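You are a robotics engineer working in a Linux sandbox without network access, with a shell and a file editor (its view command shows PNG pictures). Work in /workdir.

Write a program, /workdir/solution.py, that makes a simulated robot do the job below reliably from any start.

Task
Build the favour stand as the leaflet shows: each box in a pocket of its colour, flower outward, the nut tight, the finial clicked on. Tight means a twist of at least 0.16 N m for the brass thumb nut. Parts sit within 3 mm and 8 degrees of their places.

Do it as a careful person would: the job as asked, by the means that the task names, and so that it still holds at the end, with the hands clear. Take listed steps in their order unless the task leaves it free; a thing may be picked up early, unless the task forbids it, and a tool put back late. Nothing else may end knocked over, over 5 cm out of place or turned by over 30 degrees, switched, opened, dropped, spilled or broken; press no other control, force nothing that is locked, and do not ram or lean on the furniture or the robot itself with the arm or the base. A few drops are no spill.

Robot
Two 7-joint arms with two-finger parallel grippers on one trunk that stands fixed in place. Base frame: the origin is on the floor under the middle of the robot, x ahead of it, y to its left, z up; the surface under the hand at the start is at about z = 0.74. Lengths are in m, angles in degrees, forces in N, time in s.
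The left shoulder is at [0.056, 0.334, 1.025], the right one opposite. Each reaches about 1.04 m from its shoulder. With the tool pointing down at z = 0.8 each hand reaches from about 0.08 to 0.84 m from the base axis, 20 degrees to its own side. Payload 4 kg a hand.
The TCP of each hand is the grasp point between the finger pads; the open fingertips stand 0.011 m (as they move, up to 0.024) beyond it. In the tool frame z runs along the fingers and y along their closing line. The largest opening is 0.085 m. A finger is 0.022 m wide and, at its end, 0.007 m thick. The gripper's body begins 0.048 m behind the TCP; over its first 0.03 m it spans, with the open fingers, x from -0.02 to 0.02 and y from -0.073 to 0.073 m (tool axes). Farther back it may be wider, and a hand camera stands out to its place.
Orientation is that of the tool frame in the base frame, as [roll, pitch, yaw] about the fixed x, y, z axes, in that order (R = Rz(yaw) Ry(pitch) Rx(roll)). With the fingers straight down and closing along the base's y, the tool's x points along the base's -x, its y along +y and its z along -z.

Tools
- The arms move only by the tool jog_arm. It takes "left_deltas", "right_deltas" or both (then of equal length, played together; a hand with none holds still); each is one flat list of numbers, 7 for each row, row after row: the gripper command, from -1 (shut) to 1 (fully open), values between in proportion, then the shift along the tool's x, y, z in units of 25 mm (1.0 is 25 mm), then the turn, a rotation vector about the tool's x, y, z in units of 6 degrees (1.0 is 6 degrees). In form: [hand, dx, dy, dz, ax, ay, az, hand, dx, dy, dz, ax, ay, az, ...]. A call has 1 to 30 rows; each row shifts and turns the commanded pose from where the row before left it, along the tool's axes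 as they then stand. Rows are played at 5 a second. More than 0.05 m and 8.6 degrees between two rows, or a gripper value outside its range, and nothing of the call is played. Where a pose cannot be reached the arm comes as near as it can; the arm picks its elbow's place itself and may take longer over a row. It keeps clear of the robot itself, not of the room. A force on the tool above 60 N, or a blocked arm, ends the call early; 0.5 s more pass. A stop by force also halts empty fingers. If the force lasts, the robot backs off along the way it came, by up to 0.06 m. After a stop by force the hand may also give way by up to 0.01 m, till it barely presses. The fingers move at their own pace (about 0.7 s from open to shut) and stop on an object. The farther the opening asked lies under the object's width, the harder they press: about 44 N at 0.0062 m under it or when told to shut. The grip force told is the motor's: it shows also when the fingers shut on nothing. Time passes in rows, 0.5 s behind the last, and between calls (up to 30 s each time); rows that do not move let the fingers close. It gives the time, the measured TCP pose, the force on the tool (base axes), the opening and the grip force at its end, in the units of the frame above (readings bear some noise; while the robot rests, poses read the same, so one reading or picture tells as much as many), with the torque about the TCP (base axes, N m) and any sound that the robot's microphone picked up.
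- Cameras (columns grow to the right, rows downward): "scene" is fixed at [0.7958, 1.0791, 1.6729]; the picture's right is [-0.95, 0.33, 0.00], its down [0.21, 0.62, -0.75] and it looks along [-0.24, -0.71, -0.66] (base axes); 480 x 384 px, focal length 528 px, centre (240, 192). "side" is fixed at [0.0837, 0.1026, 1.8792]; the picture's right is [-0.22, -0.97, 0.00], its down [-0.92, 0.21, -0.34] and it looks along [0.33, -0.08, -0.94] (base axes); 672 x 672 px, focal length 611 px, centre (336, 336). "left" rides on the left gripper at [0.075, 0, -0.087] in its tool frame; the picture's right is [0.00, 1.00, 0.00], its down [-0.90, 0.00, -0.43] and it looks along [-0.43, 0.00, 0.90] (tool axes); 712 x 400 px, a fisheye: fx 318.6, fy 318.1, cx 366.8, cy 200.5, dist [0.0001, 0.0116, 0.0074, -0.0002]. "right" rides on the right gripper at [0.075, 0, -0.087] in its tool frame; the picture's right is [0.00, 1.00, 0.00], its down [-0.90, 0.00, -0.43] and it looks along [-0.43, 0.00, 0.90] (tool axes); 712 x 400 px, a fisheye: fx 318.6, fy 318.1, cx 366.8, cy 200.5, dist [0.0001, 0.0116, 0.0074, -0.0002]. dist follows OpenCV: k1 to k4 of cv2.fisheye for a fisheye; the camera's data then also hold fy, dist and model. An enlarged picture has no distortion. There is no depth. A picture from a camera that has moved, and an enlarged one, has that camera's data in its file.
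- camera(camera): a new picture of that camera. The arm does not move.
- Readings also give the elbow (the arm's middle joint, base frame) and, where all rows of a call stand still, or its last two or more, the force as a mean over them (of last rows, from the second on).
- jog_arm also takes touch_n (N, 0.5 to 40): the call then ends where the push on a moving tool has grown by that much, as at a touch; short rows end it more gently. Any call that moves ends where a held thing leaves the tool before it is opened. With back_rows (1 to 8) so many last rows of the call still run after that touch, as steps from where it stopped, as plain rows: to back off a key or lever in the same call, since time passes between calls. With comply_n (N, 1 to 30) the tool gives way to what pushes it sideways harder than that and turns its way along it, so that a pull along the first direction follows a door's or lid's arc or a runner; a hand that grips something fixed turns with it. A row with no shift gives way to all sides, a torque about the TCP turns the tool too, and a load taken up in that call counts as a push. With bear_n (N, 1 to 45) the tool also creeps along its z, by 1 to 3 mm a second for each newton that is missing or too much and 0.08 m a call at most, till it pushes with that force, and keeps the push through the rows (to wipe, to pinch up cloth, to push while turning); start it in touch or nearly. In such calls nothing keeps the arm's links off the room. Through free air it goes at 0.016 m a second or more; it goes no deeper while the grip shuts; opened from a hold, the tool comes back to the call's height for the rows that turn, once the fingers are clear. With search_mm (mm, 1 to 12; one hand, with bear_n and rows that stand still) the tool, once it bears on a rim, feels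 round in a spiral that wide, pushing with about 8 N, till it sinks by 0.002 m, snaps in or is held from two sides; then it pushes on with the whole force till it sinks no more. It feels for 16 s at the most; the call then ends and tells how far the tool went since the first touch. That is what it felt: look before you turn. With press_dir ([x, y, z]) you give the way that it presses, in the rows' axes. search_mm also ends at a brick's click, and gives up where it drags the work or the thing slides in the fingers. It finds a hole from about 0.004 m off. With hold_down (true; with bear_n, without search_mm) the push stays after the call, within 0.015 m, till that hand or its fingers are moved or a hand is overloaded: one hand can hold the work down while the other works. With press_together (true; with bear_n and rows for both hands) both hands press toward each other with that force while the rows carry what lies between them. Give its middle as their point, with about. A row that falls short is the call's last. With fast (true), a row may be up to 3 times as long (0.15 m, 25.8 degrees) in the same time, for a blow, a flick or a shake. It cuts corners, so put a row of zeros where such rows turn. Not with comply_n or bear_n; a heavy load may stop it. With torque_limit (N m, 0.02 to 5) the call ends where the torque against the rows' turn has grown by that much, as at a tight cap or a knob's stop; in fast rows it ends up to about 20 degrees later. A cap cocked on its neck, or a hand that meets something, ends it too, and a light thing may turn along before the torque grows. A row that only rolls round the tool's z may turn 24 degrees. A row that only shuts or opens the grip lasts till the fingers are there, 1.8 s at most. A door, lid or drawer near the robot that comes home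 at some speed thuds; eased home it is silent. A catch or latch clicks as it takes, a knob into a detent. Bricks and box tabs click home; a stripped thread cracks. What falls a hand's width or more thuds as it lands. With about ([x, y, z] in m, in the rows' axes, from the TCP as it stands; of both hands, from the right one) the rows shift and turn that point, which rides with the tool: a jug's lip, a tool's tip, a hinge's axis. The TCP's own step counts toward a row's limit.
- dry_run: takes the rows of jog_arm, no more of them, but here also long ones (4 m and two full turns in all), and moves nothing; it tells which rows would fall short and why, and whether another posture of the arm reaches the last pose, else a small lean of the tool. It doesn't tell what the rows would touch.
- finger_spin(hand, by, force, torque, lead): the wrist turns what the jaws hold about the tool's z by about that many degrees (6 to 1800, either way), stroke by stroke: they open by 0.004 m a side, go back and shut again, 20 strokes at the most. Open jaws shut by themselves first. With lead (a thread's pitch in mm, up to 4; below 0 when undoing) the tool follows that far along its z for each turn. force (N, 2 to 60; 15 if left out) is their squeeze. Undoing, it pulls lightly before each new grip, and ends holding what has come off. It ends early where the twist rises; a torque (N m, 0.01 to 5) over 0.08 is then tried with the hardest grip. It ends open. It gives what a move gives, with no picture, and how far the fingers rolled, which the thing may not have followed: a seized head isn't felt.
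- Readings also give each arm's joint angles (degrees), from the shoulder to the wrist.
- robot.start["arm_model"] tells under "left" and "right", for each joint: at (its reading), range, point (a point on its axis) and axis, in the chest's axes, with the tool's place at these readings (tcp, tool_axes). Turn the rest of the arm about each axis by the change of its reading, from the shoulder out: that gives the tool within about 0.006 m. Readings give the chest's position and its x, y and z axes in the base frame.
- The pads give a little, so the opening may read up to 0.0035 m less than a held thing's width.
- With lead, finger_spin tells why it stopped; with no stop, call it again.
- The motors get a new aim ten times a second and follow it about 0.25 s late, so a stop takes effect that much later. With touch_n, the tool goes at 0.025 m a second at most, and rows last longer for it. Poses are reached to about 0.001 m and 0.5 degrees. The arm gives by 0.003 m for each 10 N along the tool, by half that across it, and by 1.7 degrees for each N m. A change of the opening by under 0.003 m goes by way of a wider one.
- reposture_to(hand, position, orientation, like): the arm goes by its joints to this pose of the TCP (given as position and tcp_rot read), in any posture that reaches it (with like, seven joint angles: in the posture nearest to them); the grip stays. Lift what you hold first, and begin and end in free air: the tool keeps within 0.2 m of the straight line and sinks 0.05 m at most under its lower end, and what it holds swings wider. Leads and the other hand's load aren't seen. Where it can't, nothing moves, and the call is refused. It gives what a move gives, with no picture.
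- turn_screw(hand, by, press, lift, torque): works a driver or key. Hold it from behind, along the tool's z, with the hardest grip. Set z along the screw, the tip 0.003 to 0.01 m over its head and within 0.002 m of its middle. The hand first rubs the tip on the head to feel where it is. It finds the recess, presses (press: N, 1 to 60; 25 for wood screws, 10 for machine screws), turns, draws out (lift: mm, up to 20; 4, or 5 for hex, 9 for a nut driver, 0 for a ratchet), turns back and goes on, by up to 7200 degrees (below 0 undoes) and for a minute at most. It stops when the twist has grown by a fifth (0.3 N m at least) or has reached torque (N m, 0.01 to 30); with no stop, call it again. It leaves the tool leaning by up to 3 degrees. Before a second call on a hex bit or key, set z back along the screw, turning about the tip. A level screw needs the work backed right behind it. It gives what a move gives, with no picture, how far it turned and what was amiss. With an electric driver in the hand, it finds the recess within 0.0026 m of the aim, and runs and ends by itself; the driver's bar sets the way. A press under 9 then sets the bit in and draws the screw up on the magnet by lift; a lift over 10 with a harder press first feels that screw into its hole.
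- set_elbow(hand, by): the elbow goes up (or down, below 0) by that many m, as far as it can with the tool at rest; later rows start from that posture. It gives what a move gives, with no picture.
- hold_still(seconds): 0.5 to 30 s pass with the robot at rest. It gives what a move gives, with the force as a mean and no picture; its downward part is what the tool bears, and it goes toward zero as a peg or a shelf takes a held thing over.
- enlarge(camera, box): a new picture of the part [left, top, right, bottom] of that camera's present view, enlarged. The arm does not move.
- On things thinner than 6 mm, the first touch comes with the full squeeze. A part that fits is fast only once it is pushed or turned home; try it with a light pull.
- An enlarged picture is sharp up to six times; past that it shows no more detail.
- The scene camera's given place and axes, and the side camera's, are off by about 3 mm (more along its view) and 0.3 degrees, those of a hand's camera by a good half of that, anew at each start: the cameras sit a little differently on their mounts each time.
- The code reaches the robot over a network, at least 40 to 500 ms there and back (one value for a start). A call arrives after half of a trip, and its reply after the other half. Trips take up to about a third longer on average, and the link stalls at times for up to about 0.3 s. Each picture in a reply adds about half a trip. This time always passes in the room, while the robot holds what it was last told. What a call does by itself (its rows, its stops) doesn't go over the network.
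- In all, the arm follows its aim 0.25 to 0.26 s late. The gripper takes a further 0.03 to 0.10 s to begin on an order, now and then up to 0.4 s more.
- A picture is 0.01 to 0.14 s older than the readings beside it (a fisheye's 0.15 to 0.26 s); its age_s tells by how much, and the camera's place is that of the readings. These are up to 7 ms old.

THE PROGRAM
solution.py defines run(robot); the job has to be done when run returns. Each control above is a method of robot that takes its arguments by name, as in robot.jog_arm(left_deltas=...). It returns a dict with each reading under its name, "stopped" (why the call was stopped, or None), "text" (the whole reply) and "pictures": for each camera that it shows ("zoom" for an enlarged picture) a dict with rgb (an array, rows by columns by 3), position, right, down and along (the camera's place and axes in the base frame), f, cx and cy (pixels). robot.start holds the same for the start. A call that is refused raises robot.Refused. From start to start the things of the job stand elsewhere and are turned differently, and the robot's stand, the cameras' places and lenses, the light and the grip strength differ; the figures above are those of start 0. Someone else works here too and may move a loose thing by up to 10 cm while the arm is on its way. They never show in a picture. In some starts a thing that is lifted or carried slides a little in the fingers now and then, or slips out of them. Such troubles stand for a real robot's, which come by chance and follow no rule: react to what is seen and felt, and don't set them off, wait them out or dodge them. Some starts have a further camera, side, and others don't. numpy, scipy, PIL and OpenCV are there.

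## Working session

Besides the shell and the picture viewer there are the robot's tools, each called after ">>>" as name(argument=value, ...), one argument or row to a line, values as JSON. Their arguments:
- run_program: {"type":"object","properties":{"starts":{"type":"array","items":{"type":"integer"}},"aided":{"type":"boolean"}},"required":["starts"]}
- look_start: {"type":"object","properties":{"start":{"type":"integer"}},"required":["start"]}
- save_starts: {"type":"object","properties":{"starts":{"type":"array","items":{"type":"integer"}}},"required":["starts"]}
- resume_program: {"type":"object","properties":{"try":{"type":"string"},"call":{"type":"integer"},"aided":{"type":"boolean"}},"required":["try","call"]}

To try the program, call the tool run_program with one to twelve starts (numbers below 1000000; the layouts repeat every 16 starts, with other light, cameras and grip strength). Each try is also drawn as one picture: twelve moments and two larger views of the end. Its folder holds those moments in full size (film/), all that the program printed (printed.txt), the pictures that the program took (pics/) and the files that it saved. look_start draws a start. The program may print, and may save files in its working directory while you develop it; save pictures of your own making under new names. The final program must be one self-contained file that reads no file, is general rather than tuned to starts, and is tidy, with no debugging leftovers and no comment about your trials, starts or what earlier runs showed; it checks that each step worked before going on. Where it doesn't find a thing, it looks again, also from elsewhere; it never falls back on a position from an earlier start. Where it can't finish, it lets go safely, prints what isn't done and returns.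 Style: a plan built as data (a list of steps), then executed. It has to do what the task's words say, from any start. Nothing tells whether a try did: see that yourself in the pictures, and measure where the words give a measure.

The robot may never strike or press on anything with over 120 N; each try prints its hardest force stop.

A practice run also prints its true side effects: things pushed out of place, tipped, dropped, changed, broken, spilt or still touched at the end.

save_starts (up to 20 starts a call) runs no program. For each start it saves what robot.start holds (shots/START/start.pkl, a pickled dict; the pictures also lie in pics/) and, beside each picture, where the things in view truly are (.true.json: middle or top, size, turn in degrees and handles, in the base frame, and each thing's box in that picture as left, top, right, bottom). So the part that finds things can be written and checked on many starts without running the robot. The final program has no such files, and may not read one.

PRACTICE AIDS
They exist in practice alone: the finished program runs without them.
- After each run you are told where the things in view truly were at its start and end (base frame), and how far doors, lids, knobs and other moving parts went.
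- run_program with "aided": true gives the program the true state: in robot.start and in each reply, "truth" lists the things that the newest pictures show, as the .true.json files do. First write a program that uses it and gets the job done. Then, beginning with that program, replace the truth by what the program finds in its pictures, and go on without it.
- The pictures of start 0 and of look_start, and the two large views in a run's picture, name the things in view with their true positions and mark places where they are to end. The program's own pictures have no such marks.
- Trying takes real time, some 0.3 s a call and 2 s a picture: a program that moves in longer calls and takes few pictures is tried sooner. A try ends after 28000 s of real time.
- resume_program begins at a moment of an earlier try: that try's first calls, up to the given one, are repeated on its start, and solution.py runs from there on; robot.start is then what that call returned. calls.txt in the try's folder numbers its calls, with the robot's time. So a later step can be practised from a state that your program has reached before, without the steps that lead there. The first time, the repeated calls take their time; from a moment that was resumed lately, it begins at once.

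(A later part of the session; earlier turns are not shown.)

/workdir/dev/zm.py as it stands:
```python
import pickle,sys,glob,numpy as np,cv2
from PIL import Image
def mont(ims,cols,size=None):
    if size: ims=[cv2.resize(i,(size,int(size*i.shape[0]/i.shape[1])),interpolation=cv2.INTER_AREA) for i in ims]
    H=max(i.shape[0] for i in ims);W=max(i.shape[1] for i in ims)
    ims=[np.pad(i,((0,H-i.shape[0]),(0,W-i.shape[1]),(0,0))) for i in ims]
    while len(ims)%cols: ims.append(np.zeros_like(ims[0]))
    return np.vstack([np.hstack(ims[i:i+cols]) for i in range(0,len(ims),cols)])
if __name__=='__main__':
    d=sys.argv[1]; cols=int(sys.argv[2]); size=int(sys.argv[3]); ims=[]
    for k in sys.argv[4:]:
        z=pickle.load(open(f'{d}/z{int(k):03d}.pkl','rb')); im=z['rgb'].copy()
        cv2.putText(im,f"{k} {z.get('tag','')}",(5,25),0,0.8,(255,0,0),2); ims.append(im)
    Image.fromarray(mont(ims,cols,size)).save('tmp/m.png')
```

```bash
cd /workdir; head -c 29000 src/60_job*
```

```text
# ---------------------------------------------------------------------------- the job

# Where the parts of a kind go: their poses on the parent part; how far above them they first meet
# what they fit into; from how far above they are brought down; and how far above they may be let go.
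Seating = namedtuple("Seating", "kind parent seats mouth rise slack")

# Survey poses of the left hand: offset from the board's middle, height, and forward tilt.
SURVEY = [((-0.05, 0.44), 1.05, 5), ((0.11, 0.42), 1.05, 25), ((0.1, 0.27), 1.07, 45),
          ((0.04, 0.08), 1.07, 50), ((-0.03, 0.16), 1.05, 10)]
OTHER_VIEWS = [(0.05, 0.07), (-0.06, -0.07), (0.06, -0.05), (-0.04, 0.08), (0.1, 0)]  # shifts of these
TIGHT = 0.21  # N m, with a margin over what the task asks for
NUT_HOME = 0.1565  # the height of the tightened nut on the base


def looking_down(x, y, z, tilt):
    return shift(x, y, z) @ turn("z", 180) @ DOWN @ turn("y", tilt)


def furniture(board):
    """The table and what stands round it, placed by the board."""
    far, high = 2.0, (0.5, 2.0)
    around = [block((-far, far), (-far, far), (0.5, TABLE_TOP)),
              block(*np.outer(BOARD_HALF + 0.004, (-1, 1)), (0.7, BOARD_TOP)),
              block((-far, far), (-far, -0.68), high),
              block((0.59, far), (-far, far), high),
              block((-0.1, far), (0.7, far), (0.5, 0.95)),
              block((0.32, far), (0.34, far), (1.05, 2.0)),
              block((0.32, far), (-far, -0.34), (1.05, 2.0))]
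    return [solid.at(frame(board)) for solid in around]


def leaflet_solid(pose):
    """The room that the leaflet and its prop take up."""
    height = 0.27
    side = [(-0.01, 0), (0.2, 0), (LEAFLET_LEAN * height - 0.01, height), (0.2, height)]
    return Solid([(x, y, TABLE_TOP + z) for x, z in side for y in (-0.235, 0.235)]).at(pose)


def misfit(thing, seat):
    """How far a thing is from a seat, in metres and in degrees."""
    kind, poses = thing.kind, [thing.pose @ flip for flip in thing.kind.flips]
    if kind.is_round:
        tilt = min(angle(pose[:3, 2], seat[:3, 2]) for pose in poses)
    else:
        tilt = min(norm(rotation_between(thing.pose @ yaw, seat)) for yaw in kind.turns)
    return norm(thing.middle - apply(seat, kind.middle)), tilt


def is_seated(thing, seat, leeway=1.0):
    distance, tilt = misfit(thing, seat)
    if not isinstance(thing.kind, Box):  # the rod centres it
        return distance < 0.005 and tilt < 7
    return distance < 0.003 * leeway and tilt < 7 * leeway


def is_astray(thing, base):
    """Whether a loose thing has come to lie on the stand."""
    return norm((thing.middle - base.middle)[:2]) < 0.15


class Job:
    def __init__(self, robot):
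        self.link = Link(robot)
        self.arms = [Arm(self.link, "left"), Arm(self.link, "right")]
        self.trunk = [block((-0.1, 0.17), (-0.48, 0.48), (0.5, 0.747)),
                      block((0.02, 0.1), (-0.04, 0.04), (0.7, 2.0))]
        self.trunk += [lathe((0.05, 0.7), (0.05, 1.06), count=8).at(frame(arm.shoulder * [1, 1, 0]))
                       for arm in self.arms]
        # Till the room has been seen, the hands stay high and near.
        self.room = [block((-2, 2), (-2, 2), (0.5, 0.94)), block((0.7, 2), (-2, 2), (0.5, 2)),
                     block((-2, 2), (-2, -0.58), (0.5, 2))]
        self.board, self.things, self.parking_room = None, [], {}
        self.up_to_date, self.twist = False, 0.0
        self.other_views = itertools.cycle(OTHER_VIEWS)
        self.attempts = Counter()  # with each arm and grasp, since a part last went in

    # -- what is where

    def built(self, kind=None):
        return [thing for thing in self.things if thing.built and kind in (None, thing.kind)]

    def loose(self, kind=None):
        return [thing for thing in self.things if not thing.built and kind in (None, thing.kind)]

    @property
    def progress(self):
        return len(self.built()) + (self.twist >= TIGHT)

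    def others(self, *things):
        return [thing for thing in self.things if thing not in things]

    def obstacles(self, arm, *ignored):
        """All that an arm has to keep clear of, with the other arm parked."""
        things = [solid for thing in self.others(arm.load, *ignored) for solid in thing.solids]
        return self.room + self.trunk + things + self.parking_room[self.other(arm).name]

    def other(self, arm):
        return self.arms[arm is self.arms[0]]

    def free_seats(self, seating):
        seats = [self.built(seating.parent)[0].pose @ seat for seat in seating.seats]
        return [seat for seat in seats
                if all(misfit(thing, seat)[0] > 0.02 for thing in self.built(seating.kind))]

    # -- getting about

    def travel(self, arm, way, solids=None):
        if solids is None:
            self.park(self.other(arm))
            solids = self.obstacles(arm)
        goal = arm.exact(way.joints, way.pose)
        for stop in route(arm, goal, solids)[:-1]:
            arm.swing(stop)
        arm.swing(goal, way.pose)

    def visit(self, arm, pose):
        """Takes a hand to a pose, if it can get there."""
        way = reach(arm, [pose], arm.width, self.obstacles(arm))
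        if way:
            self.travel(arm, way)
        return way

    def park(self, arm):
        if not arm.parked:
            solids = self.room + self.trunk + self.other(arm).solids
            solids += [solid for thing in self.others(arm.load) for solid in thing.solids]
            pose = looking_down(0.36, 0.36 * arm.side, 1.07, 25)
            self.travel(arm, reach(arm, [pose], arm.width, self.room), solids)
            arm.parked, arm.home, self.parking_room[arm.name] = True, [arm.joints], arm.solids

    # -- looking

    def snapshot(self, arm, *zoom):
        view = arm.look(*zoom)
        view.screen += arm.load.solids if arm.load else []
        return view

    def first_look(self):
        """Parks the hands, and learns the cameras' white and where the table stands."""
        views = []
        for arm in sorted(self.arms, key=lambda arm: -abs(arm.pose[1, 3])):
            self.park(arm)
            own = [arm.first_view, arm.look()]
            balance_white(own)
            views += own
        self.board = find_board(views)
        self.room = furniture(self.board) + [block((self.board[0] + 0.26, 2), (-2, 2), (0.5, 1.02))]

    def sweep(self, offset):
        """Wide views of the whole table from both hands."""
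        views = []
        for arm in sorted(self.arms, key=lambda arm: arm.parked):
            for (x, y), z, tilt in SURVEY:
                x, y = self.board[:2] + offset + [x, y * arm.side]
                if self.visit(arm, looking_down(x, y, z, tilt)):
                    if not arm.load and arm.opening < OPEN:
                        arm.grip(OPEN)
                    views.append(self.snapshot(arm))
            self.park(arm)
            views.append(self.snapshot(arm))
        return views

    def circle_stand(self, arm):
        """Close views of the stand, with the camera on different sides of it."""
        centre, views = self.built(BASE)[0].pose[:3, 3], []
        x, y = (centre - arm.shoulder)[:2]
        lean = turn("z", np.degrees(np.arctan2(y, x))) @ turn("y", -np.clip(100 * np.hypot(x, y) - 50, 0, 25))
        for roll in (260, 180, 100):
            pose = frame(centre + [0, 0, 0.035]) @ lean @ turn("z", roll) @ DOWN @ shift(z=-0.235)
            if self.visit(arm, pose):
                views.append(self.snapshot(arm, centre + [0, 0, 0.02], 0.14))
        return views

    def fit_stand(self, parts, views, play, reaches=COARSE):
        """Fits parts of the stand as one body that slides on the board."""
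        return fit(parts, views, self.others(*parts), parts[0].pose,
                   (play, play, 1e-5), (0.001, 0.001, 1000 * play), reaches)

    def find_stand(self, views):
        """Finds the base, and moves along with it what has been built on it."""
        stand = self.built()
        result = stand and self.fit_stand(stand, views, 0.003)
        if result and result.support > 0.65:
            self.move_stand(result.motion)
        elif not (base := find_plate(BASE, views, [], [BOARD_TOP])):
            return False
        elif stand:
            pose = min((base.pose @ yaw for yaw in BASE.turns),
                       key=lambda pose: norm(rotation_between(pose, stand[0].pose)))
            pose[2, 3] = stand[0].pose[2, 3]
            self.move_stand(pose @ inv(stand[0].pose))
            self.move_stand(self.fit_stand(stand, views, 0.005).motion)
        else:
            base.built, base.pose[2, 3], self.things = True, BOARD_TOP, [base]
            calibrate(base, views + [view for arm in self.arms[::-1] for view in self.circle_stand(arm)])
        if self.built(TIER):
            self.follow_stand(views, TIER)
        return True

    def move_stand(self, motion):
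        for thing in self.built():
            thing.pose = motion @ thing.pose

    def survey(self):
        """Finds everything anew, looking from other places while something is missing."""
        if self.up_to_date:
            return
        if self.board is None:
            self.first_look()
        views, held = [], [arm.load for arm in self.arms if arm.load]
        for offset in itertools.chain([(0, 0)], itertools.islice(self.other_views, 2)):
            views = views[-12:] + self.sweep(offset)
            if not self.things:
                for arm in self.arms:
                    balance_white([view for view in views if view.camera is arm.camera])
                self.board = find_board(views)
                self.room = furniture(self.board) + [leaflet_solid(find_leaflet(views, self.board))]
            if self.find_stand(views):
                stand = [thing for thing in self.built() if not self.is_gone(thing, views)]
                area = [block((-0.21, 0.5), (-0.69, 0.69), (0, 0.87)).at(frame(self.board)),
                        lathe((0.1, 0), (0.1, 0.2)).at(stand[0].pose)]
                self.things = stand + held + find_parts(views, stand + held, area)
                self.up_to_date = True
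                if len(self.things) == sum(KIT.values()):
                    return
        if not self.up_to_date:
            raise Surprise("the base was not found")

    def is_gone(self, thing, views):
        if isinstance(thing.kind, Plate):
            return False
        share = colour_share(thing, views, self.others(thing))
        return share is not None and share < 0.2

    def follow_stand(self, views, parent=BASE):
        """Checks on the stand and follows it if it has shifted a little; the tier has play on the rod."""
        stand = self.built()
        if parent is TIER:
            stand = self.built(TIER) + self.built(PINK)
        result = self.fit_stand(stand, views, 0.002, COARSE[1:])
        if result.count >= 24:
            if result.support < 0.5:
                raise Surprise("the stand is not where it was")
            for thing in self.built():
                turns_along = parent is BASE or thing in stand
                moved = result.motion if turns_along else frame(
                    apply(result.motion, stand[0].middle) - stand[0].middle)
                thing.pose = moved @ thing.pose

    def check_neighbours(self, thing, view):
        for other in self.loose():
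            if other is not thing and norm(other.middle - thing.middle) < 0.2 and self.is_gone(other, [view]):
                raise Surprise(f"a {other.kind.name} is not where it was")

    def check_load(self, arm):
        """Measures how the part sits in the fingers; gives False if it is not made out."""
        thing = arm.load
        view = arm.look(thing.middle, thing.kind.radius + 0.012)
        seen, agreed = find_in_hand(thing, arm.pose, view, self.others(thing))
        if agreed > 0.5:
            thing.pose, arm.hold = seen.pose, inv(arm.pose) @ seen.pose
        return agreed > 0.5

    def lookout(self, arm, way):
        """A stop next to the end of a way, at which the load is not seen against its own colour."""
        kind, eye, solids = arm.load.kind, arm.camera.mount[:3, 3], self.obstacles(arm)
        edges = np.vstack([group.points for group in kind.edges(apply(inv(arm.hold), eye))])
        beyond, alike = 4 * apply(arm.hold, edges) - 3 * eye, backdrops(kind, self.others(arm.load))

        def cost(offset):
            pose = frame(offset) @ way.pose
            blurred = sum(solid.hides(apply(pose, eye), apply(pose, beyond), 0.003) for solid in alike)
            return np.mean(blurred > 0) + 2.5 * norm(offset)

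        offsets = np.vstack([np.zeros(3), circle(0.035, 0.01, 8), circle(0.07, 0.02, 8)])
        for offset in itertools.takewhile(np.any, sorted(offsets, key=cost)):
            poses = np.array([frame(share * offset) @ way.pose for share in (1, 0.5, 0)])
            stop = reach(arm, poses, arm.width, solids, way.joints)
            if (stop and abs(stop.joints - way.joints).max() < 25
                    and gaps(placed(poses[:2], arm.skin), solids).min() > 0.008):
                return stop
        return way

    # -- choosing

    def picks(self, thing, grasps):
        found = []
        for arm in self.arms:
            obstacles = self.obstacles(arm, thing)
            found += filter(None, (plan_pick(arm, thing, grasp, obstacles) for grasp in grasps))
        return [pick._replace(cost=pick.cost + 5 * max(self.attempts[pick.arm, id(pick.grasp)] - 1, 0))
                for pick in found]

    def endings(self, seating, seat, *ignored):
        """For each arm and grasp that can bring a part to the seat, what that costs."""
        kind, costs = seating.kind, {}
        for arm in self.arms:
            obstacles = self.obstacles(arm, *ignored)
            for grasp in kind.grasps:
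                place = plan_place(arm, inv(grasp.pose), grasp.width,
                                   [seat @ yaw for yaw in kind.turns], seating.rise, obstacles)
                if place:
                    costs[arm, id(grasp)] = place.cost + 2 * arm.parked
        return costs

    def free_spots(self, thing):
        """Places on the board with room round them, the handiest first."""
        half = BOARD_HALF - (0.086 if thing.kind is TIER else 0.045)
        spots = grid(np.linspace(-half[0], half[0], 7), np.linspace(-half[1], half[1], 21), BOARD_TOP)
        spots = spots.reshape(-1, 3) + self.board
        solids = [solid for other in self.others(thing) for solid in other.solids]
        room = gaps(spots[:, None] + [0, 0, 0.008], solids, 0.2).min(1) - thing.kind.radius
        cost = norm(spots[:, :2] - [0.42, 0], axis=1) + 4 * (0.06 - room).clip(min=0)
        return [spots[index] for index in np.argsort(cost) if room[index] > 0.02]

    def plan_relay(self, thing, picks, wanted):
        """A pick, and a place on the board from which one of the wanted grasps can take over.

        Failing that, a place where the thing at least lies in a better way.
        """
        kind, fallback = thing.kind, None
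        obstacles = {arm: self.obstacles(arm, thing) for arm in self.arms}
        takers = [(arm, grasp) for arm in self.arms for grasp in kind.grasps if (arm, id(grasp)) in wanted]
        takers.sort(key=lambda taker: taker[1].cost + wanted[taker[0], id(taker[1])])
        for rest, spot in itertools.product(kind.rests, self.free_spots(thing)[:12]):
            lying = shift(z=-apply(rest, kind.skin)[:, 2].min()) @ rest
            lying = frame(-apply(lying, kind.middle) * [1, 1, 0]) @ lying
            options = []
            for yaw, pick in itertools.product(yaws(30), sorted(picks, key=lambda pick: pick.cost)[:6]):
                target = frame(spot) @ yaw @ lying
                place = plan_lay(pick.arm, inv(pick.grasp.pose), pick.grasp.width, target, obstacles[pick.arm])
                if place:
                    options.append((pick.cost + place.cost, pick, target))
            for _, pick, target in sorted(options, key=lambda option: option[0]):
                fallback = fallback or (pick, target)
                if not takers or any(plan_pick(arm, Thing(kind, target), grasp, obstacles[arm])
                                     for arm, grasp in takers[:4]):
                    return pick, target
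            if fallback and rest is not kind.rests[0]:
                break
        return fallback

    def choose(self, seating):
        """The next pick for a seating, with either its seat or a place on the board."""
        things = self.loose(seating.kind)
        if not things:
            raise Surprise(f"no {seating.kind.name} was found")
        picks = {thing: self.picks(thing, thing.kind.grasps) for thing in things}
        astray = [thing for thing in things if is_astray(thing, self.built(BASE)[0])]
        direct, wanted = [], {}
        for seat in self.free_seats(seating):
            endings = self.endings(seating, seat, *astray)
            wanted.update(endings)
            options = [(pick.cost + endings[pick.arm, id(pick.grasp)], pick, seat)
                       for thing in astray or things for pick in picks[thing]
                       if (pick.arm, id(pick.grasp)) in endings]
            if options:
                direct.append(min(options, key=lambda option: option[0]))
        if direct:  # the hardest seat first, while there is still a choice of parts
            _, pick, seat = max(direct, key=lambda option: option[0])
            return pick, seat, True
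        for thing in sorted(things, key=lambda thing: min([pick.cost for pick in picks[thing]] + [np.inf])):
            picks[thing] = picks[thing] or self.picks(thing, thing.kind.rough_grasps)
            relay = picks[thing] and wanted and self.plan_relay(thing, picks[thing], wanted)
            if relay:
                return (*relay, False)
        # Something is in the way: move the nearest loose thing aside.
        focus = things[0].middle if wanted else self.free_seats(seating)[0][:3, 3]
        for thing in sorted(self.loose(), key=lambda thing: norm(thing.middle - focus)):
            if (thing is not things[0] or not wanted) and norm(thing.middle - focus) < 0.15:
                relay = self.plan_relay(thing, self.picks(thing, thing.kind.grasps), {})
                if relay:
                    return (*relay, False)
        raise Surprise(f"no way was found to bring the {seating.kind.name} to its place")

    # -- handling

    def examine(self, pick):
        """Looks at a part from close by; gives False if that calls for another plan."""
        arm, thing, kind = pick.arm, pick.thing, pick.thing.kind
        self.travel(arm, pick.reach)
        arm.grip(pick.opening)
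        view, others = arm.look(), self.others(thing)
        self.check_neighbours(thing, view)
        if not isinstance(kind, (Box, Plate)):
            view = arm.look(thing.middle, kind.radius + 0.015)
        views = [view if is_astray(thing, self.built(BASE)[0]) else veiled(view, backdrops(kind, others))]
        seen, agreed = refit(Thing(kind, thing.pose @ pick.symmetry), views, others,
                             (0.004, 0.004, 0.001), (3, 3, 8))
        if agreed < 0.6:
            raise Surprise(f"the {kind.name} is not where it was")
        seen = settle(seen, agreed, views, others)[0]
        same = not isinstance(kind, Box) or face_flower(seen, [view], others)
        thing.pose, tool = seen.pose, seen.pose @ pick.grasp.pose
        return same and reach(arm, [tool @ BACK_OFF, tool], pick.opening, self.obstacles(arm, thing))

    def pick_up(self, pick):
        arm, thing, kind = pick.arm, pick.thing, pick.thing.kind
        tool = thing.pose @ pick.grasp.pose
        arm.glide(tool @ shift(z=-0.04))
        if arm.glide(tool, touch_n=5)["stopped"]:
            arm.glide(arm.pose @ BACK_OFF)
            raise Surprise(f"the fingers met something beside the {kind.name}")
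        arm.grip(pick.grasp.width - kind.squeeze)
        if not arm.gripping or abs(arm.width - pick.grasp.width) > 0.004:
            arm.grip(pick.opening)
            arm.glide(arm.pose @ BACK_OFF)
            raise Surprise(f"the fingers did not close on the {kind.name} as expected")
        # The pads have centred the part between them.
        error = inv(tool) @ arm.pose
        arm.load, arm.hold = thing, shift(-error[0, 3], 0, -error[2, 3]) @ inv(pick.grasp.pose)
        base = self.built(BASE)[0].pose
        on_rod = norm((thing.middle - base[:3, 3])[:2]) < 0.015
        rise = max(0.06, on_rod * (base[2, 3] + STUD_TOP + 0.02 - thing.pose[2, 3]))
        arm.glide(shift(z=rise) @ arm.pose)

    def let_go(self, arm):
        arm.load = None
        arm.grip(arm.width + 0.011)
        arm.glide(arm.pose @ BACK_OFF)

    def set_aside(self, arm, target=None):
        """Sets the load down on the board."""
        thing = arm.load
        place = target is not None and plan_lay(arm, arm.hold, arm.width, target, self.obstacles(arm))
        if not place:
            grasp = Grasp(inv(arm.hold), arm.width, 0)
            relay = self.plan_relay(thing, [Pick(0, arm, thing, None, grasp, None, None)], {})
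            place = relay and plan_lay(arm, arm.hold, arm.width, relay[1], self.obstacles(arm))
        if place:
            self.travel(arm, place.reach)
            self.check_load(arm)
        else:
            self.park(arm)
        in_place = place and norm(rotation_between(thing.pose, place.target)) < 25
        self.set_down(arm, shift(z=-0.012) @ place.target @ inv(arm.hold) if in_place else None)

    def set_down(self, arm, goal=None):
        """Lowers the load till it touches, straight down unless there is a goal, and lets go."""
        if goal is None:
            goal = shift(z=TABLE_TOP - 0.003 - apply(arm.pose, arm.skin)[:, 2].min()) @ arm.aim
        arm.glide(goal, slow=0.018, touch_n=3)
        self.let_go(arm)

    def seat_load(self, arm, seating, seat):
        """Brings the load to a seat and lowers it home; gives False if it would not go."""
        kind, thing, parent = seating.kind, arm.load, self.built(seating.parent)[0]
        place = plan_place(arm, arm.hold, arm.width, [seat @ yaw for yaw in kind.turns],
                           seating.rise, self.obstacles(arm))
        if not place:
            return False
        on_parent, lookout = inv(parent.pose) @ place.target, self.lookout(arm, place.reach)
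        self.travel(arm, lookout)
        for attempt in range(3):
            self.follow_stand([arm.look()], seating.parent)
            target = parent.pose @ on_parent
            if not (self.check_load(arm) and norm(rotation_between(thing.pose, target)) < 30
                    and plan_place(arm, arm.hold, arm.width, [target], seating.rise, self.obstacles(arm))):
                return False
            above = shift(z=seating.rise) @ target @ inv(arm.hold)
            arm.glide(above)
            if self.lower(arm, seating, target, insist=attempt > 0):
                return True
            arm.glide(shift(z=(above - arm.pose)[2, 3]) @ arm.pose)
            arm.glide(lookout.pose)
        return False

    def lower(self, arm, seating, target, insist):
        """Lowers the load, feeling for the way in if it stops short of its seat."""
        def height():
            return arm.load.pose[2, 3] - target[2, 3]

        def is_stopped_above(level, slow):
            return arm.glide(shift(z=level) @ target @ inv(arm.hold), slow=slow, touch_n=4)["stopped"]

        if seating.mouth > 0.015 and is_stopped_above(seating.mouth - 0.006, 0.012):
            arm.feel_in(6)
            if height() > seating.mouth - 0.003:
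                return False
            target = shift(*(arm.load.pose - target)[:2, 3]) @ target
        if seating.kind is FINIAL:
            clicks = self.link.clicks
            is_stopped_above(-0.003, 0.016)
            if self.link.clicks == clicks:
                arm.feel_in(12)
            return self.link.clicks > clicks or self.resists_pull(arm)
        while True:  # a part that rubs on the rod goes on from where the hand has given way
            before = height()
            is_stopped_above(-0.004, 0.014)
            if height() < seating.slack or before - height() < 0.002:
                break
            target = shift(*(arm.load.pose - target)[:2, 3]) @ target
        if insist and seating.slack <= height() < seating.mouth:
            arm.feel_in(5)
        return height() < seating.slack

    def resists_pull(self, arm):
        step = [*(0.0003 * arm.pose[2, :3]), 0, 0, 0]
        return bool(arm.jog([step] * 20, touch_n=2.5)["stopped"]) and arm.read("contact_force")[2] < -1

    def confirm(self, arm, thing, seating):
        """Looks whether a part that has been let go sits in its seat."""
        kind = thing.kind
        seat = min(self.free_seats(seating), key=lambda seat: misfit(thing, seat)[0])
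        view = arm.look() if isinstance(kind, (Box, Plate)) else arm.look(thing.middle, kind.radius + 0.015)
        guess = Thing(kind, shift(*(seat - thing.pose)[:3, 3]) @ thing.pose, built=True)
        play = ((0.002, 0.002, 0.001), (3, 3, 4)) if isinstance(kind, Box) else ((0.0007, 0.0007, 0.001), (1, 1, 4))
        seen, agreed = refit(guess, [view], self.others(thing), *play, COARSE[1:])
        if agreed > 0.5 and is_seated(seen, seat):
            thing.pose, thing.built = seen.pose, True
        elif kind is FINIAL:  # it has been heard or felt to hold
            thing.built = True
        else:
            raise Surprise(f"the {kind.name} does not sit in its place")

    # -- the steps

    def adopt(self, things, seating, leeway):
        """Counts those of the things as built that lie in a seat as they are; a finial needs its click."""
        for thing in things:
            if thing.kind is seating.kind and thing.kind is not FINIAL:
                thing.built = any(is_seated(thing, seat, leeway) for seat in self.free_seats(seating))
        return any(thing.built for thing in things)

    def put(self, seating):
        """Fills all seats of a seating."""
        for arm in self.arms:
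            if arm.load:
                self.set_aside(arm)
        self.adopt(self.loose(), seating, leeway=0.5)
        for _ in range(6 * len(seating.seats)):
            if not self.free_seats(seating):
                return
            pick, target, is_seat = self.choose(seating)
            self.attempts[pick.arm, id(pick.grasp)] += 1
            if not self.examine(pick) or self.adopt([pick.thing], seating, leeway=0.8):
                continue
            self.pick_up(pick)
            if not is_seat:
                self.set_aside(pick.arm, target)
            elif self.seat_load(pick.arm, seating, target):
                self.let_go(pick.arm)
                self.confirm(pick.arm, pick.thing, seating)
                self.attempts.clear()
            else:
                raise Surprise(f"the {seating.kind.name} did not go in")
        if self.free_seats(seating):
            raise Surprise(f"the {seating.kind.name} would not go into its place")

    def tighten(self):
        """Spins the nut down with the fingers, then measures its twist."""
        if self.twist >= TIGHT:
            return
        nut, base, grasp = self.built(NUT)[0], self.built(BASE)[0], NUT.grasps[0]
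        height = max(nut.middle[2] - NUT.middle[2] - base.pose[2, 3], NUT_HOME)
        targets = [base.pose @ shift(z=height) @ yaw for yaw in NUT.turns]
        places = [(plan_place(arm, inv(grasp.pose), 0.04, targets, 0.04, self.obstacles(arm, nut)), arm)
                  for arm in self.arms]
        place, arm = min((pair for pair in places if pair[0]), default=(None, None),
                         key=lambda pair: pair[0].cost + 5 * pair[1].parked)
        if not place:
            raise Surprise("no hand gets at the nut")
        on_base = inv(base.pose) @ place.target
        self.travel(arm, place.reach)
        arm.grip(0.045)
        self.follow_stand([arm.look()], TIER)
        unloaded = arm.torque()
        if arm.glide(base.pose @ on_base @ grasp.pose, touch_n=5)["stopped"]:
            raise Surprise("the fingers met something beside the nut")
        for _ in range(7):
            if arm.act("finger_spin", hand=arm.name, by=1800, lead=1, torque=TIGHT)["stopped"]:
                self.twist = arm.try_twist(unloaded + TIGHT) - unloaded
                if self.twist >= TIGHT or arm.width < grasp.width - 0.004:
                    break
        arm.grip(0.045)
        arm.glide(arm.pose @ BACK_OFF)
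        home = base.pose @ shift(z=NUT_HOME)
        seen, agreed = refit(Thing(NUT, home), [arm.look(home[:3, 3], 0.035)], self.others(nut),
                             (0.0005, 0.0005, 0.004), (1, 1, 1))
        nut.pose = seen.pose
        if agreed < 0.5 or abs(nut.middle[2] - NUT.middle[2] - home[2, 3]) > 0.0033 or self.twist < TIGHT:
            self.twist = 0.0
            raise Surprise("the nut is not down and tight")
        print(f"The nut hol
```

```bash
cd /workdir; tail -c +29001 src/60_job*; echo ------; cat dev/hooks.py; echo -----; cat dev/data.py; echo ----; cat tmp/h4.py; echo ----; cat tmp/h5.py
```

```text
ds a twist of {self.twist:.2f} N m.")

    def inspect(self):
        """Looks over the finished stand from all sides; this leaves the hands parked."""
        views = self.sweep((0, 0))
        self.find_stand(views)
        for seating in SEATINGS:
            seats = [self.built(seating.parent)[0].pose @ seat for seat in seating.seats]
            for box in self.built(seating.kind):
                box.pose, others = min(seats, key=lambda seat: misfit(box, seat)[0]), self.others(box)
                result = fit([box], views, others, frame(box.middle), [0.001] * 3, [1.5] * 3, FINE)
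                box.built = (result.count < 20 or result.support > 0.55) and face_flower(box, views, others)
        for thing in self.built(FINIAL):
            thing.built = not self.is_gone(thing, views)
        if self.loose():
            raise Surprise(f"a {self.loose()[0].kind.name} does not sit in its place")

    def recover(self):
        """Takes the hands up and away from the work after a surprise, and sets down what they hold."""
        self.up_to_date = False
        for arm in self.arms:
            if not (arm.parked or arm.load):  # what lay between its fingers may be anywhere now
                self.things = [thing for thing in self.things
                               if thing.built or norm(thing.middle - arm.pose[:3, 3]) > 0.06]
                arm.grip(min(arm.width + 0.011, OPEN))
                arm.glide(shift(z=np.clip(0.97 - arm.pose[2, 3], 0, 0.04)) @ arm.pose)
            elif arm.load:
                with suppress(Surprise):
                    self.set_aside(arm)

    def give_up(self):
        """Puts down what is held and takes the hands clear, as far as that can be done."""
        self.recover()
        for arm in self.arms:
            with suppress(Surprise):
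                if arm.load:
                    self.set_down(arm)
                self.park(arm)


def in_pockets(kind, plate):
    return Seating(kind, plate, [pose for colour, pose in plate.pockets if colour == kind.colour],
                   mouth=0.006, rise=0.065, slack=0.0025)


def on_rod(kind, height, meets):
    return Seating(kind, BASE, [shift(z=height)], mouth=meets - height, rise=STUD_TOP + 0.02 - height,
                   slack=0.005 if kind is NUT else 0.012)


SEATINGS = [in_pockets(BLUE, BASE), in_pockets(MINT, BASE), in_pockets(PINK, TIER)]
Step = namedtuple("Step", "words action arguments", defaults=[()])
PLAN = [
    Step("find the base and the parts", Job.survey),
    Step("four blue boxes in the blue pockets", Job.put, [SEATINGS[0]]),
    Step("four mint boxes in the mint pockets", Job.put, [SEATINGS[1]]),
    Step("the long pillar on the rod", Job.put, [on_rod(PILLAR, 0.014, SHOULDER)]),
    Step("the upper tier on the rod", Job.put, [on_rod(TIER, 0.089, SHOULDER)]),
    Step("the short collar on the rod", Job.put, [on_rod(COLLAR, 0.115, SHOULDER)]),
    Step("the nut on the stud", Job.put, [on_rod(NUT, 0.161, STUD_TOP)]),
    Step("the nut tight", Job.tighten),
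    Step("four pink boxes in the pink pockets", Job.put, [SEATINGS[2]]),
    Step("the finial clicked on", Job.put, [on_rod(FINIAL, 0.172, STUD_TOP)]),
    Step("a last look, and the hands clear", Job.inspect),
]
PATIENCE = 6  # so many surprises in a row, with nothing gained between them, end the job


def run(robot):
    """Works through the plan. After a surprise it starts over; steps that are done pass at once."""
    job, done, progress, setbacks = Job(robot), set(), 0, 0
    while setbacks < PATIENCE:
        try:
            if setbacks:
                job.recover()
            for step in PLAN:
                done.discard(step.words)
                step.action(job, *step.arguments)
                done.add(step.words)
            print("The favour stand is built.")
            return
        except Surprise as surprise:
            print(f"Looking again: {surprise}.")
            setbacks = 1 if job.progress > progress else setbacks + 1
            progress = max(progress, job.progress)
    job.give_up()
    print("Not done: " + "; ".join(step.words for step in PLAN if step.words not in done) + ".")
------


# ======================= DEV HOOKS (practice only) =======================
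import pickle as _pk, time as _time, traceback as _tb, sys as _sys
_LOG = open('log.txt', 'w'); _N = [0]; _JOB = [None]
np.set_printoptions(precision=4, suppress=True, linewidth=200)
def log(*a):
    t = _JOB[0].link.readings['t'] if _JOB[0] else 0
    print(f'{t:.0f}', *a, file=_LOG, flush=True)
_print = print
def print(*a, **k):
    _print(*a, **k)
    if 'file' not in k: log('PRINT', *a)
def _r(x, n=1): return np.round(np.asarray(x, float), n).tolist()
def _state():
    j = _JOB[0]
    return dict(things=[(t.kind.name, t.pose.copy(), t.built) for t in j.things], board=j.board, room=[s.corners for s in j.room], twist=j.twist,
                arms={a.name: dict(mount=a.camera.mount, white=a.camera.white, hold=a.hold, opening=a.opening, parked=a.parked,
                                   load=j.things.index(a.load) if a.load in j.things else None) for a in j.arms})
_call = Link.call; _CALLS = [0]
def _call2(self, control, **kw):
    try: r = _call(self, control, **kw)
    except self.robot.Refused as e:
        log('REFUSED', control, e); raise
    _CALLS[0] += 1
    if control not in ('camera', 'enlarge'):
        h = kw.get('hand') or ('left' if 'left_deltas' in kw else 'right')
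        if control == 'hold_still': h = next((a.name for a in _JOB[0].arms if not a.parked), h)
        ex = {k: v for k, v in kw.items() if k in ('touch_n', 'bear_n', 'search_mm', 'torque_limit')}
        more = {k: v for k, v in r.items() if not k.startswith(('left', 'right', 'chest', 'stopped in')) and k not in ('t', 'text', 'pictures', 'truth', 'arm_model', 'stopped')}
        err = _r((np.array(r[h + '_position']) - kw['position']) * 1e3) if 'position' in kw else ''
        dq = int(abs(np.array(r[h + '_joint angles']) - kw['like']).max()) if 'like' in kw else ''
        log('   .', _CALLS[0], control[:4], h[0], len(kw.get(h + '_deltas', [])) // 7 or '', ex or '', r[h + '_position'], err, dq, [int(q) for q in r[h + '_joint angles']], 'F', r[h + '_contact_force'], 'Tz', r[h + '_ft_torque'][2], 'w', r[h + '_gripper_width'], r[h + '_gripper_force'], (r['stopped'] or '')[:90], more or '')
    self.last_reply = r
    return r
Link.call = _call2
_view = Arm.view
def _view2(self, picture):
    v = _view(self, picture); v.id = _N[0]
    tag = [f.name for f in _tb.extract_stack() if f.name in vars(Job)][-2:]
    z = dict(picture, hand=self.name, tcp=self.pose, tag='/'.join(tag), width=self.width, call=_CALLS[0],
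             truth=getattr(self.link, 'last_reply', self.link.readings).get('truth'), state=_state() if _JOB[0] else None)
    _pk.dump(z, open(f'z{_N[0]:03d}.pkl', 'wb')); _N[0] += 1
    log('   pic', v.id, z['tag'])
    return v
Arm.view = _view2
_init = Job.__init__
def _init2(self, robot):
    _pk.dump({k: v for k, v in robot.start.items()}, open('start.pkl', 'wb')); _init(self, robot); _JOB[0] = self
Job.__init__ = _init2
def _desc(t): return f'{t.kind.name}{_r(t.middle, 4)}t{angle(t.pose[:3, 2], [0, 0, 1]):.1f}y{np.degrees(np.arctan2(t.pose[1, 1], t.pose[0, 1])):.0f}'
_fit = fit; _QUIET = [0]
def fit(things, views, others, axes, shifts, turns, reaches=COARSE):
    r = _fit(things, views, others, axes, shifts, turns, reaches)
    if not _QUIET[0]:
        d = inv(axes) @ r.motion @ axes
        log('   fit', things[0].kind.name, len(things), [v.id for v in views], 'd', _r(d[:3, 3] * 1e3, 2), _r(rotation_between(np.eye(4), d)), 'sup', round(r.support, 2), r.count)
    return r
_fh = find_in_hand
def find_in_hand(thing, tool, view, others):
    _QUIET[0] = 1; r = _fh(thing, tool, view, others); _QUIET[0] = 0
    pads = tool @ shift(z=0.012); m = inv(pads) @ r[0].pose @ inv(thing.pose) @ pads
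    log('   hand', thing.kind.name, view.id, _r(m[:3, 3] * 1e3), _r(rotation_between(np.eye(4), m)), 'sup', round(r[1], 2)); return r
_fp = find_parts
def find_parts(*a):
    _QUIET[0] = 1; t0 = _time.process_time(); r = _fp(*a); _QUIET[0] = 0
    log('FOUND', len(r), f'cpu {_time.process_time() - t0:.1f}', ' '.join(_desc(t) for t in r)); return r
def _wrap(name, show=lambda self, a, r: ''):
    f = getattr(Job, name)
    def g(self, *a, **k):
        t0 = _time.process_time(); r = f(self, *a, **k); log(name.upper(), f'cpu {_time.process_time() - t0:.1f}', show(self, a, r)); return r
    setattr(Job, name, g)
_wrap('choose', lambda s, a, r: f'{r[0].arm.name} {_desc(r[0].thing)} grasp {[id(g) for g in r[0].thing.kind.grasps+r[0].thing.kind.rough_grasps].index(id(r[0].grasp))} cost {r[0].cost:.1f} open {r[0].opening} -> {_r(r[1][:3, 3], 3)} {r[2]}')
_wrap('examine', lambda s, a, r: f'{bool(r)} {_desc(a[0].thing)}')
_wrap('pick_up')
_wrap('lookout', lambda s, a, r: f'{_r((r.pose - a[1].pose)[:3, 3], 3)}')
_wrap('seat_load', lambda s, a, r: f'{r}')
_wrap('lower', lambda s, a, r: f'{r} err {_r((a[0].load.pose - a[2])[:3, 3] * 1e3, 2)}')
_wrap('confirm', lambda s, a, r: f'{_desc(a[1])} misfit {_r(min(misfit(a[1], s.built(a[2].parent)[0].pose @ x) for x in a[2].seats) * np.array([1e3, 1]))}')
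_wrap('set_aside')
_run = run
def run(robot):
    try: _run(robot)
    except Exception:
        log('CRASH', _tb.format_exc()); _print('CRASH', _tb.format_exc()[-400:])
    if _JOB[0]: log('END', ' '.join(_desc(t) for t in _JOB[0].things))
PATIENCE = 4
-----
import sys,pickle,glob,time,json; sys.path.insert(0,'/workdir/dev')
from vz import *
for f in sorted(glob.glob('/workdir/src/[1-6]*.py')): exec(compile(open(f).read(),f,'exec'))
KINDS={k.name:k for k in KIT}
import os
def zload(d,i): return dict(pickle.load(open(f'/workdir/runs/{d}/z{i:03d}.pkl','rb')),run=d)
def newcam(mount,white): c=Camera.__new__(Camera); c.mount=mount; c.white=white; return c
def recal(run):
    """new-style cameras and base for an old run"""
    f=f'/workdir/tmp/cal/{run}.pkl'
    if not os.path.exists(f):
        Z=[zload(run,i) for i in range(23) if os.path.exists(f'/workdir/runs/{run}/z{i:03d}.pkl')]
        cams={z['hand']:Camera(z,z['tcp']) for z in Z[:2]}
        V=[mkview(z,cams) for z in Z[2:] if 'sweep' in z['tag'] or 'circle' in z['tag'] or 'survey' in z['tag']]
        wide=[v for v in V if 'circle' not in v.tag]
        for h in cams: balance_white([v for v in wide if v.hand==h])
        base=find_plate(BASE,wide,[],[BOARD_TOP]); base.pose[2,3]=BOARD_TOP; calibrate(base,V)
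        pickle.dump(({h:(c.mount,c.white) for h,c in cams.items()},base.pose),open(f,'wb'))
    cams,base=pickle.load(open(f,'rb')); return {h:newcam(*c) for h,c in cams.items()},base
def mkview(z,cams=None,i=0):
    h=z['hand']
    if cams is None:
        a=z['state']['arms'][h]
        if norm(a['mount'][:3,3])>0.05: c=newcam(a['mount'],a['white'])
        elif os.path.exists(f"/workdir/runs/{z['run']}/z000.pkl"): c=recal(z['run'])[0][h]
        else: c=newcam(Camera(z,z['tcp']).mount@a['mount'],a['white'])
    else: c=cams[h]
    v=View(z,c,z['tcp'],[s.at(z['tcp']) for s in fingers(z['width']+0.005*bool(z.get('state') and z['state']['arms'][h]['load'] is not None))]); v.tag=z['tag']; v.hand=h; v.id=i; return v
def state_things(z): return [Thing(KINDS[n],p,b) for n,p,b in z['state']['things']]
def load(d,cams=None,ids=None):
    cams=cams or {'left':Camera(),'right':Camera()}; V=[]; T={}
    for f in sorted(glob.glob(f'/workdir/runs/{d}/z*.pkl')):
        i=int(f[-7:-4])
        if ids is not None and i not in ids: continue
        z=pickle.load(open(f,'rb'))
        V.append(mkview(z,cams,i))
        for t in z.get('truth') or []: T[(t['name'],tuple(np.round(t['centre'],2)))]=t
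    return V,list(T.values()),cams
def truth(layout):
    T={}
    for f in glob.glob(f'/workdir/shots/{layout}/pics/*.true.json')+glob.glob(f'/workdir/shots/{layout+16}/pics/*.true.json'):
        j=json.load(open(f))
        for t in (j if isinstance(j,list) else j['things']):
            if not any(o['name']==t['name'] and norm(np.subtract(o['centre'],t['centre']))<0.01 for o in T.values()): T[len(T)]=t
    return list(T.values())
def survey_dir(n): return sorted(glob.glob(f'/workdir/runs/01[234]_start{n}'))[-1].split('/')[-1]
def prepared(n):
    """views of the first sweep, calibrated, with base and board"""
    V,T,cams=load(survey_dir(n),ids=range(18)); wide=[v for v in V if 'circle' not in v.tag][:12]; close=[v for v in V if 'circle' in v.tag]
    for h in cams: balance_white([v for v in wide if v.hand==h])
    board=find_board(wide); base=find_plate(BASE,wide,[],[BOARD_TOP]); base.built=True
    calibrate(base,wide+close)
    return wide,close,board,base,truth(n)
def kind_of(name):
    return next(k for k in KIT if all(w in name for w in k.name.split()))
def draw(v,things,im=None,col=(0,255,0),scale=1):
    im=cv2.resize(v.picture['rgb'],None,fx=scale,fy=scale,interpolation=cv2.INTER_CUBIC) if im is None else im
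    for t in things:
        for e in t.kind.edges(apply(inv(t.pose),v.eye)):
            for p in (v.project(apply(t.pose,e.points))+0.5)*scale-0.5 if len(e.points) else []:
                if abs(p).max()<9999: cv2.circle(im,tuple((p*16).astype(int)),14,col,-1,cv2.LINE_AA,4)
        if isinstance(t.kind,Box):
            p=(v.project(apply(t.pose@Box.flower,[0,0,0.002]))+0.5)*scale
            if abs(p).max()<9999: cv2.circle(im,tuple(p.astype(int)),2,(255,0,0),-1)
    return im
def compare(things,T,quiet=False):
    out=[]; used=set()
    for t in T:
        k=kind_of(t['name']); c=np.array(t['centre'])
        m=min([x for x in things if x.kind is k],key=lambda x:norm(x.middle-c),default=None)
        if m is None or norm(m.middle-c)>0.02: out.append(f'MISS {k.name} {c}'); continue
        used.add(id(m)); tilt=angle(m.pose[:3,2],[0,0,1]); e=(m.middle-c)*1e3; s=''
        if not isinstance(k,(Box,Plate)): tilt=min(tilt,180-tilt)
        if isinstance(k,Box): dy=(np.degrees(np.arctan2(m.pose[1,1],m.pose[0,1]))-t['yaw']+180)%360-180
        elif isinstance(k,Plate): dy=(np.degrees(np.arctan2(m.pose[1,0],m.pose[0,0]))-t['yaw']+45)%90-45
        else: dy=0
        lim=6 if t['tilt'] else 2.5
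        if norm(e)>lim or abs(dy)>(8 if t['tilt'] else 4) or abs(tilt-t['tilt'])>4: out.append(f"{k.name}{c[:2]} e{e.round(1)} dyaw{dy:.0f} tilt{tilt:.0f}/{t['tilt']}")
    for x in things:
        if id(x) not in used: out.append(f"{x.kind.name} {x.middle.round(4)} t{angle(x.pose[:3,2],[0,0,1]):.0f}")
    return out
def quick(n):
    P=pickle.load(open('/workdir/tmp/prep.pkl','rb'))[n]; run=survey_dir(n); cams={}
    for i in range(12):
        z=zload(run,i); m,w=P['cams'][z['hand']]
        if z['hand'] not in cams: cams[z['hand']]=newcam(Camera(z,z['tcp']).mount@m,w)
    return [mkview(zload(run,i),cams,i) for i in range(12)],P['board'],Thing(BASE,P['base'],True),truth(n)
def drawm(v,t,solids=(),reach=0.001,im=None):
    im=v.picture['rgb'].copy() if im is None else im
    m=match_edges(t,v,list(solids),reach)
    if m:
        ok=(abs(m.offsets)<np.hypot(1.2*m.pixel,0.0007))*ramp(m.contrast,0.15,0.45)
        for p,q,o in zip(v.project(m.points),v.project(m.points+m.normals*m.offsets[:,None]),ok):
            col=(int(255*(1-o)),int(255*o),0)
            cv2.line(im,tuple(p.round().astype(int)),tuple(q.round().astype(int)),(0,0,255),1); cv2.circle(im,tuple(p.round().astype(int)),2,col,-1)
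    return im
----
from bench import *
import collections
def held(pat='026_*'):
  S=[]
  for d in sorted(glob.glob('/workdir/runs/'+pat)):
    run=d.split('/')[-1]; L=open(d+'/log.txt').read()
    for i in map(int,re.findall(r'pic (\d+) \w+/check_load',L)):
        z=zload(run,i); th=state_things(z); t=th[z['state']['arms'][z['hand']]['load']]
        T=[x for x in (z['truth'] or [])+(zload(run,i-1)['truth'] or []) if norm(np.subtract(x['centre'],t.middle))<0.02 and t.kind.name.split()[-1] in x['name']]
        S.append((run,i,z,th,t,T[0] if T else None))
  return S
if __name__=='__main__':
    S=held(); O=collections.defaultdict(list)
    for run,i,z,th,t,T in S:
        if not T or not isinstance(t.kind,Box): continue
        c=np.array(T['centre'])
        v=mkview(z,i=i); tt=Thing(t.kind,shift(*(c-t.middle))@t.pose); others=[o for o in th if o is not t]
        s,a=find_in_hand(t,z['tcp'],v,others); R=z['tcp'][:3,:3]
        print(run[-2:],i,t.kind.name[:4],z['hand'][0],'prior',((t.middle-c)@R*1e3).round(1),'fit',((s.middle-c)@R*1e3).round(1),'tilt',T['tilt'],'prior %.1f fit %.1f'%(angle(t.pose[:3,2],[0,0,1]),angle(s.pose[:3,2],[0,0,1])),round(a,2))
        m=match_edges(tt,veiled(v,backdrops(t.kind,others)),[],0.002)
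        P=apply(inv(z['tcp']),m.points); N=m.normals@z['tcp'][:3,:3]; Q=apply(inv(tt.pose),m.points)
        for p,q,n,o,cc in zip(P,Q,N,m.offsets,m.contrast):
            key=('side' if abs(n[1])>0.7 else 'ridge' if q[2]>0.04 else 'foot')+(' pad' if abs(n[1])>0.7 and p[2]<0.022 and abs(p[0])<0.02 else '')
            if cc>0.3: O[key].append(o*1e3)
    print({k:(len(o),np.percentile(o,[20,50,80]).round(2).tolist()) for k,o in sorted(O.items())})
    print(v.pixel_size(t.middle),z['rgb'].shape)
----
from h4 import *
from zm import mont
from PIL import Image
ims=[]
want=[tuple(a.split(':')) for a in sys.argv[1:]]
for run,i,z,th,t,T in held():
    if (run[-2:],str(i)) not in want: continue
    v=mkview(z,i=i); s,a=find_in_hand(t,z['tcp'],v,[o for o in th if o is not t])
    im=(255*(z['rgb']/255.)**0.7).astype(np.uint8)
    for tt,col in ((t,(255,255,0)),(s,(255,0,0))):
        for e in tt.kind.edges(apply(inv(tt.pose),v.eye)):
            for q in v.project(apply(tt.pose,e.points)): cv2.circle(im,tuple(q.round().astype(int)),2,col,-1)
    cv2.putText(im,f'{run[-2:]}:{i} {a:.2f}',(5,20),0,0.7,(255,0,0),2)
    ims.append(im)
Image.fromarray(mont(ims,2)).save('/workdir/tmp/m.png')
```

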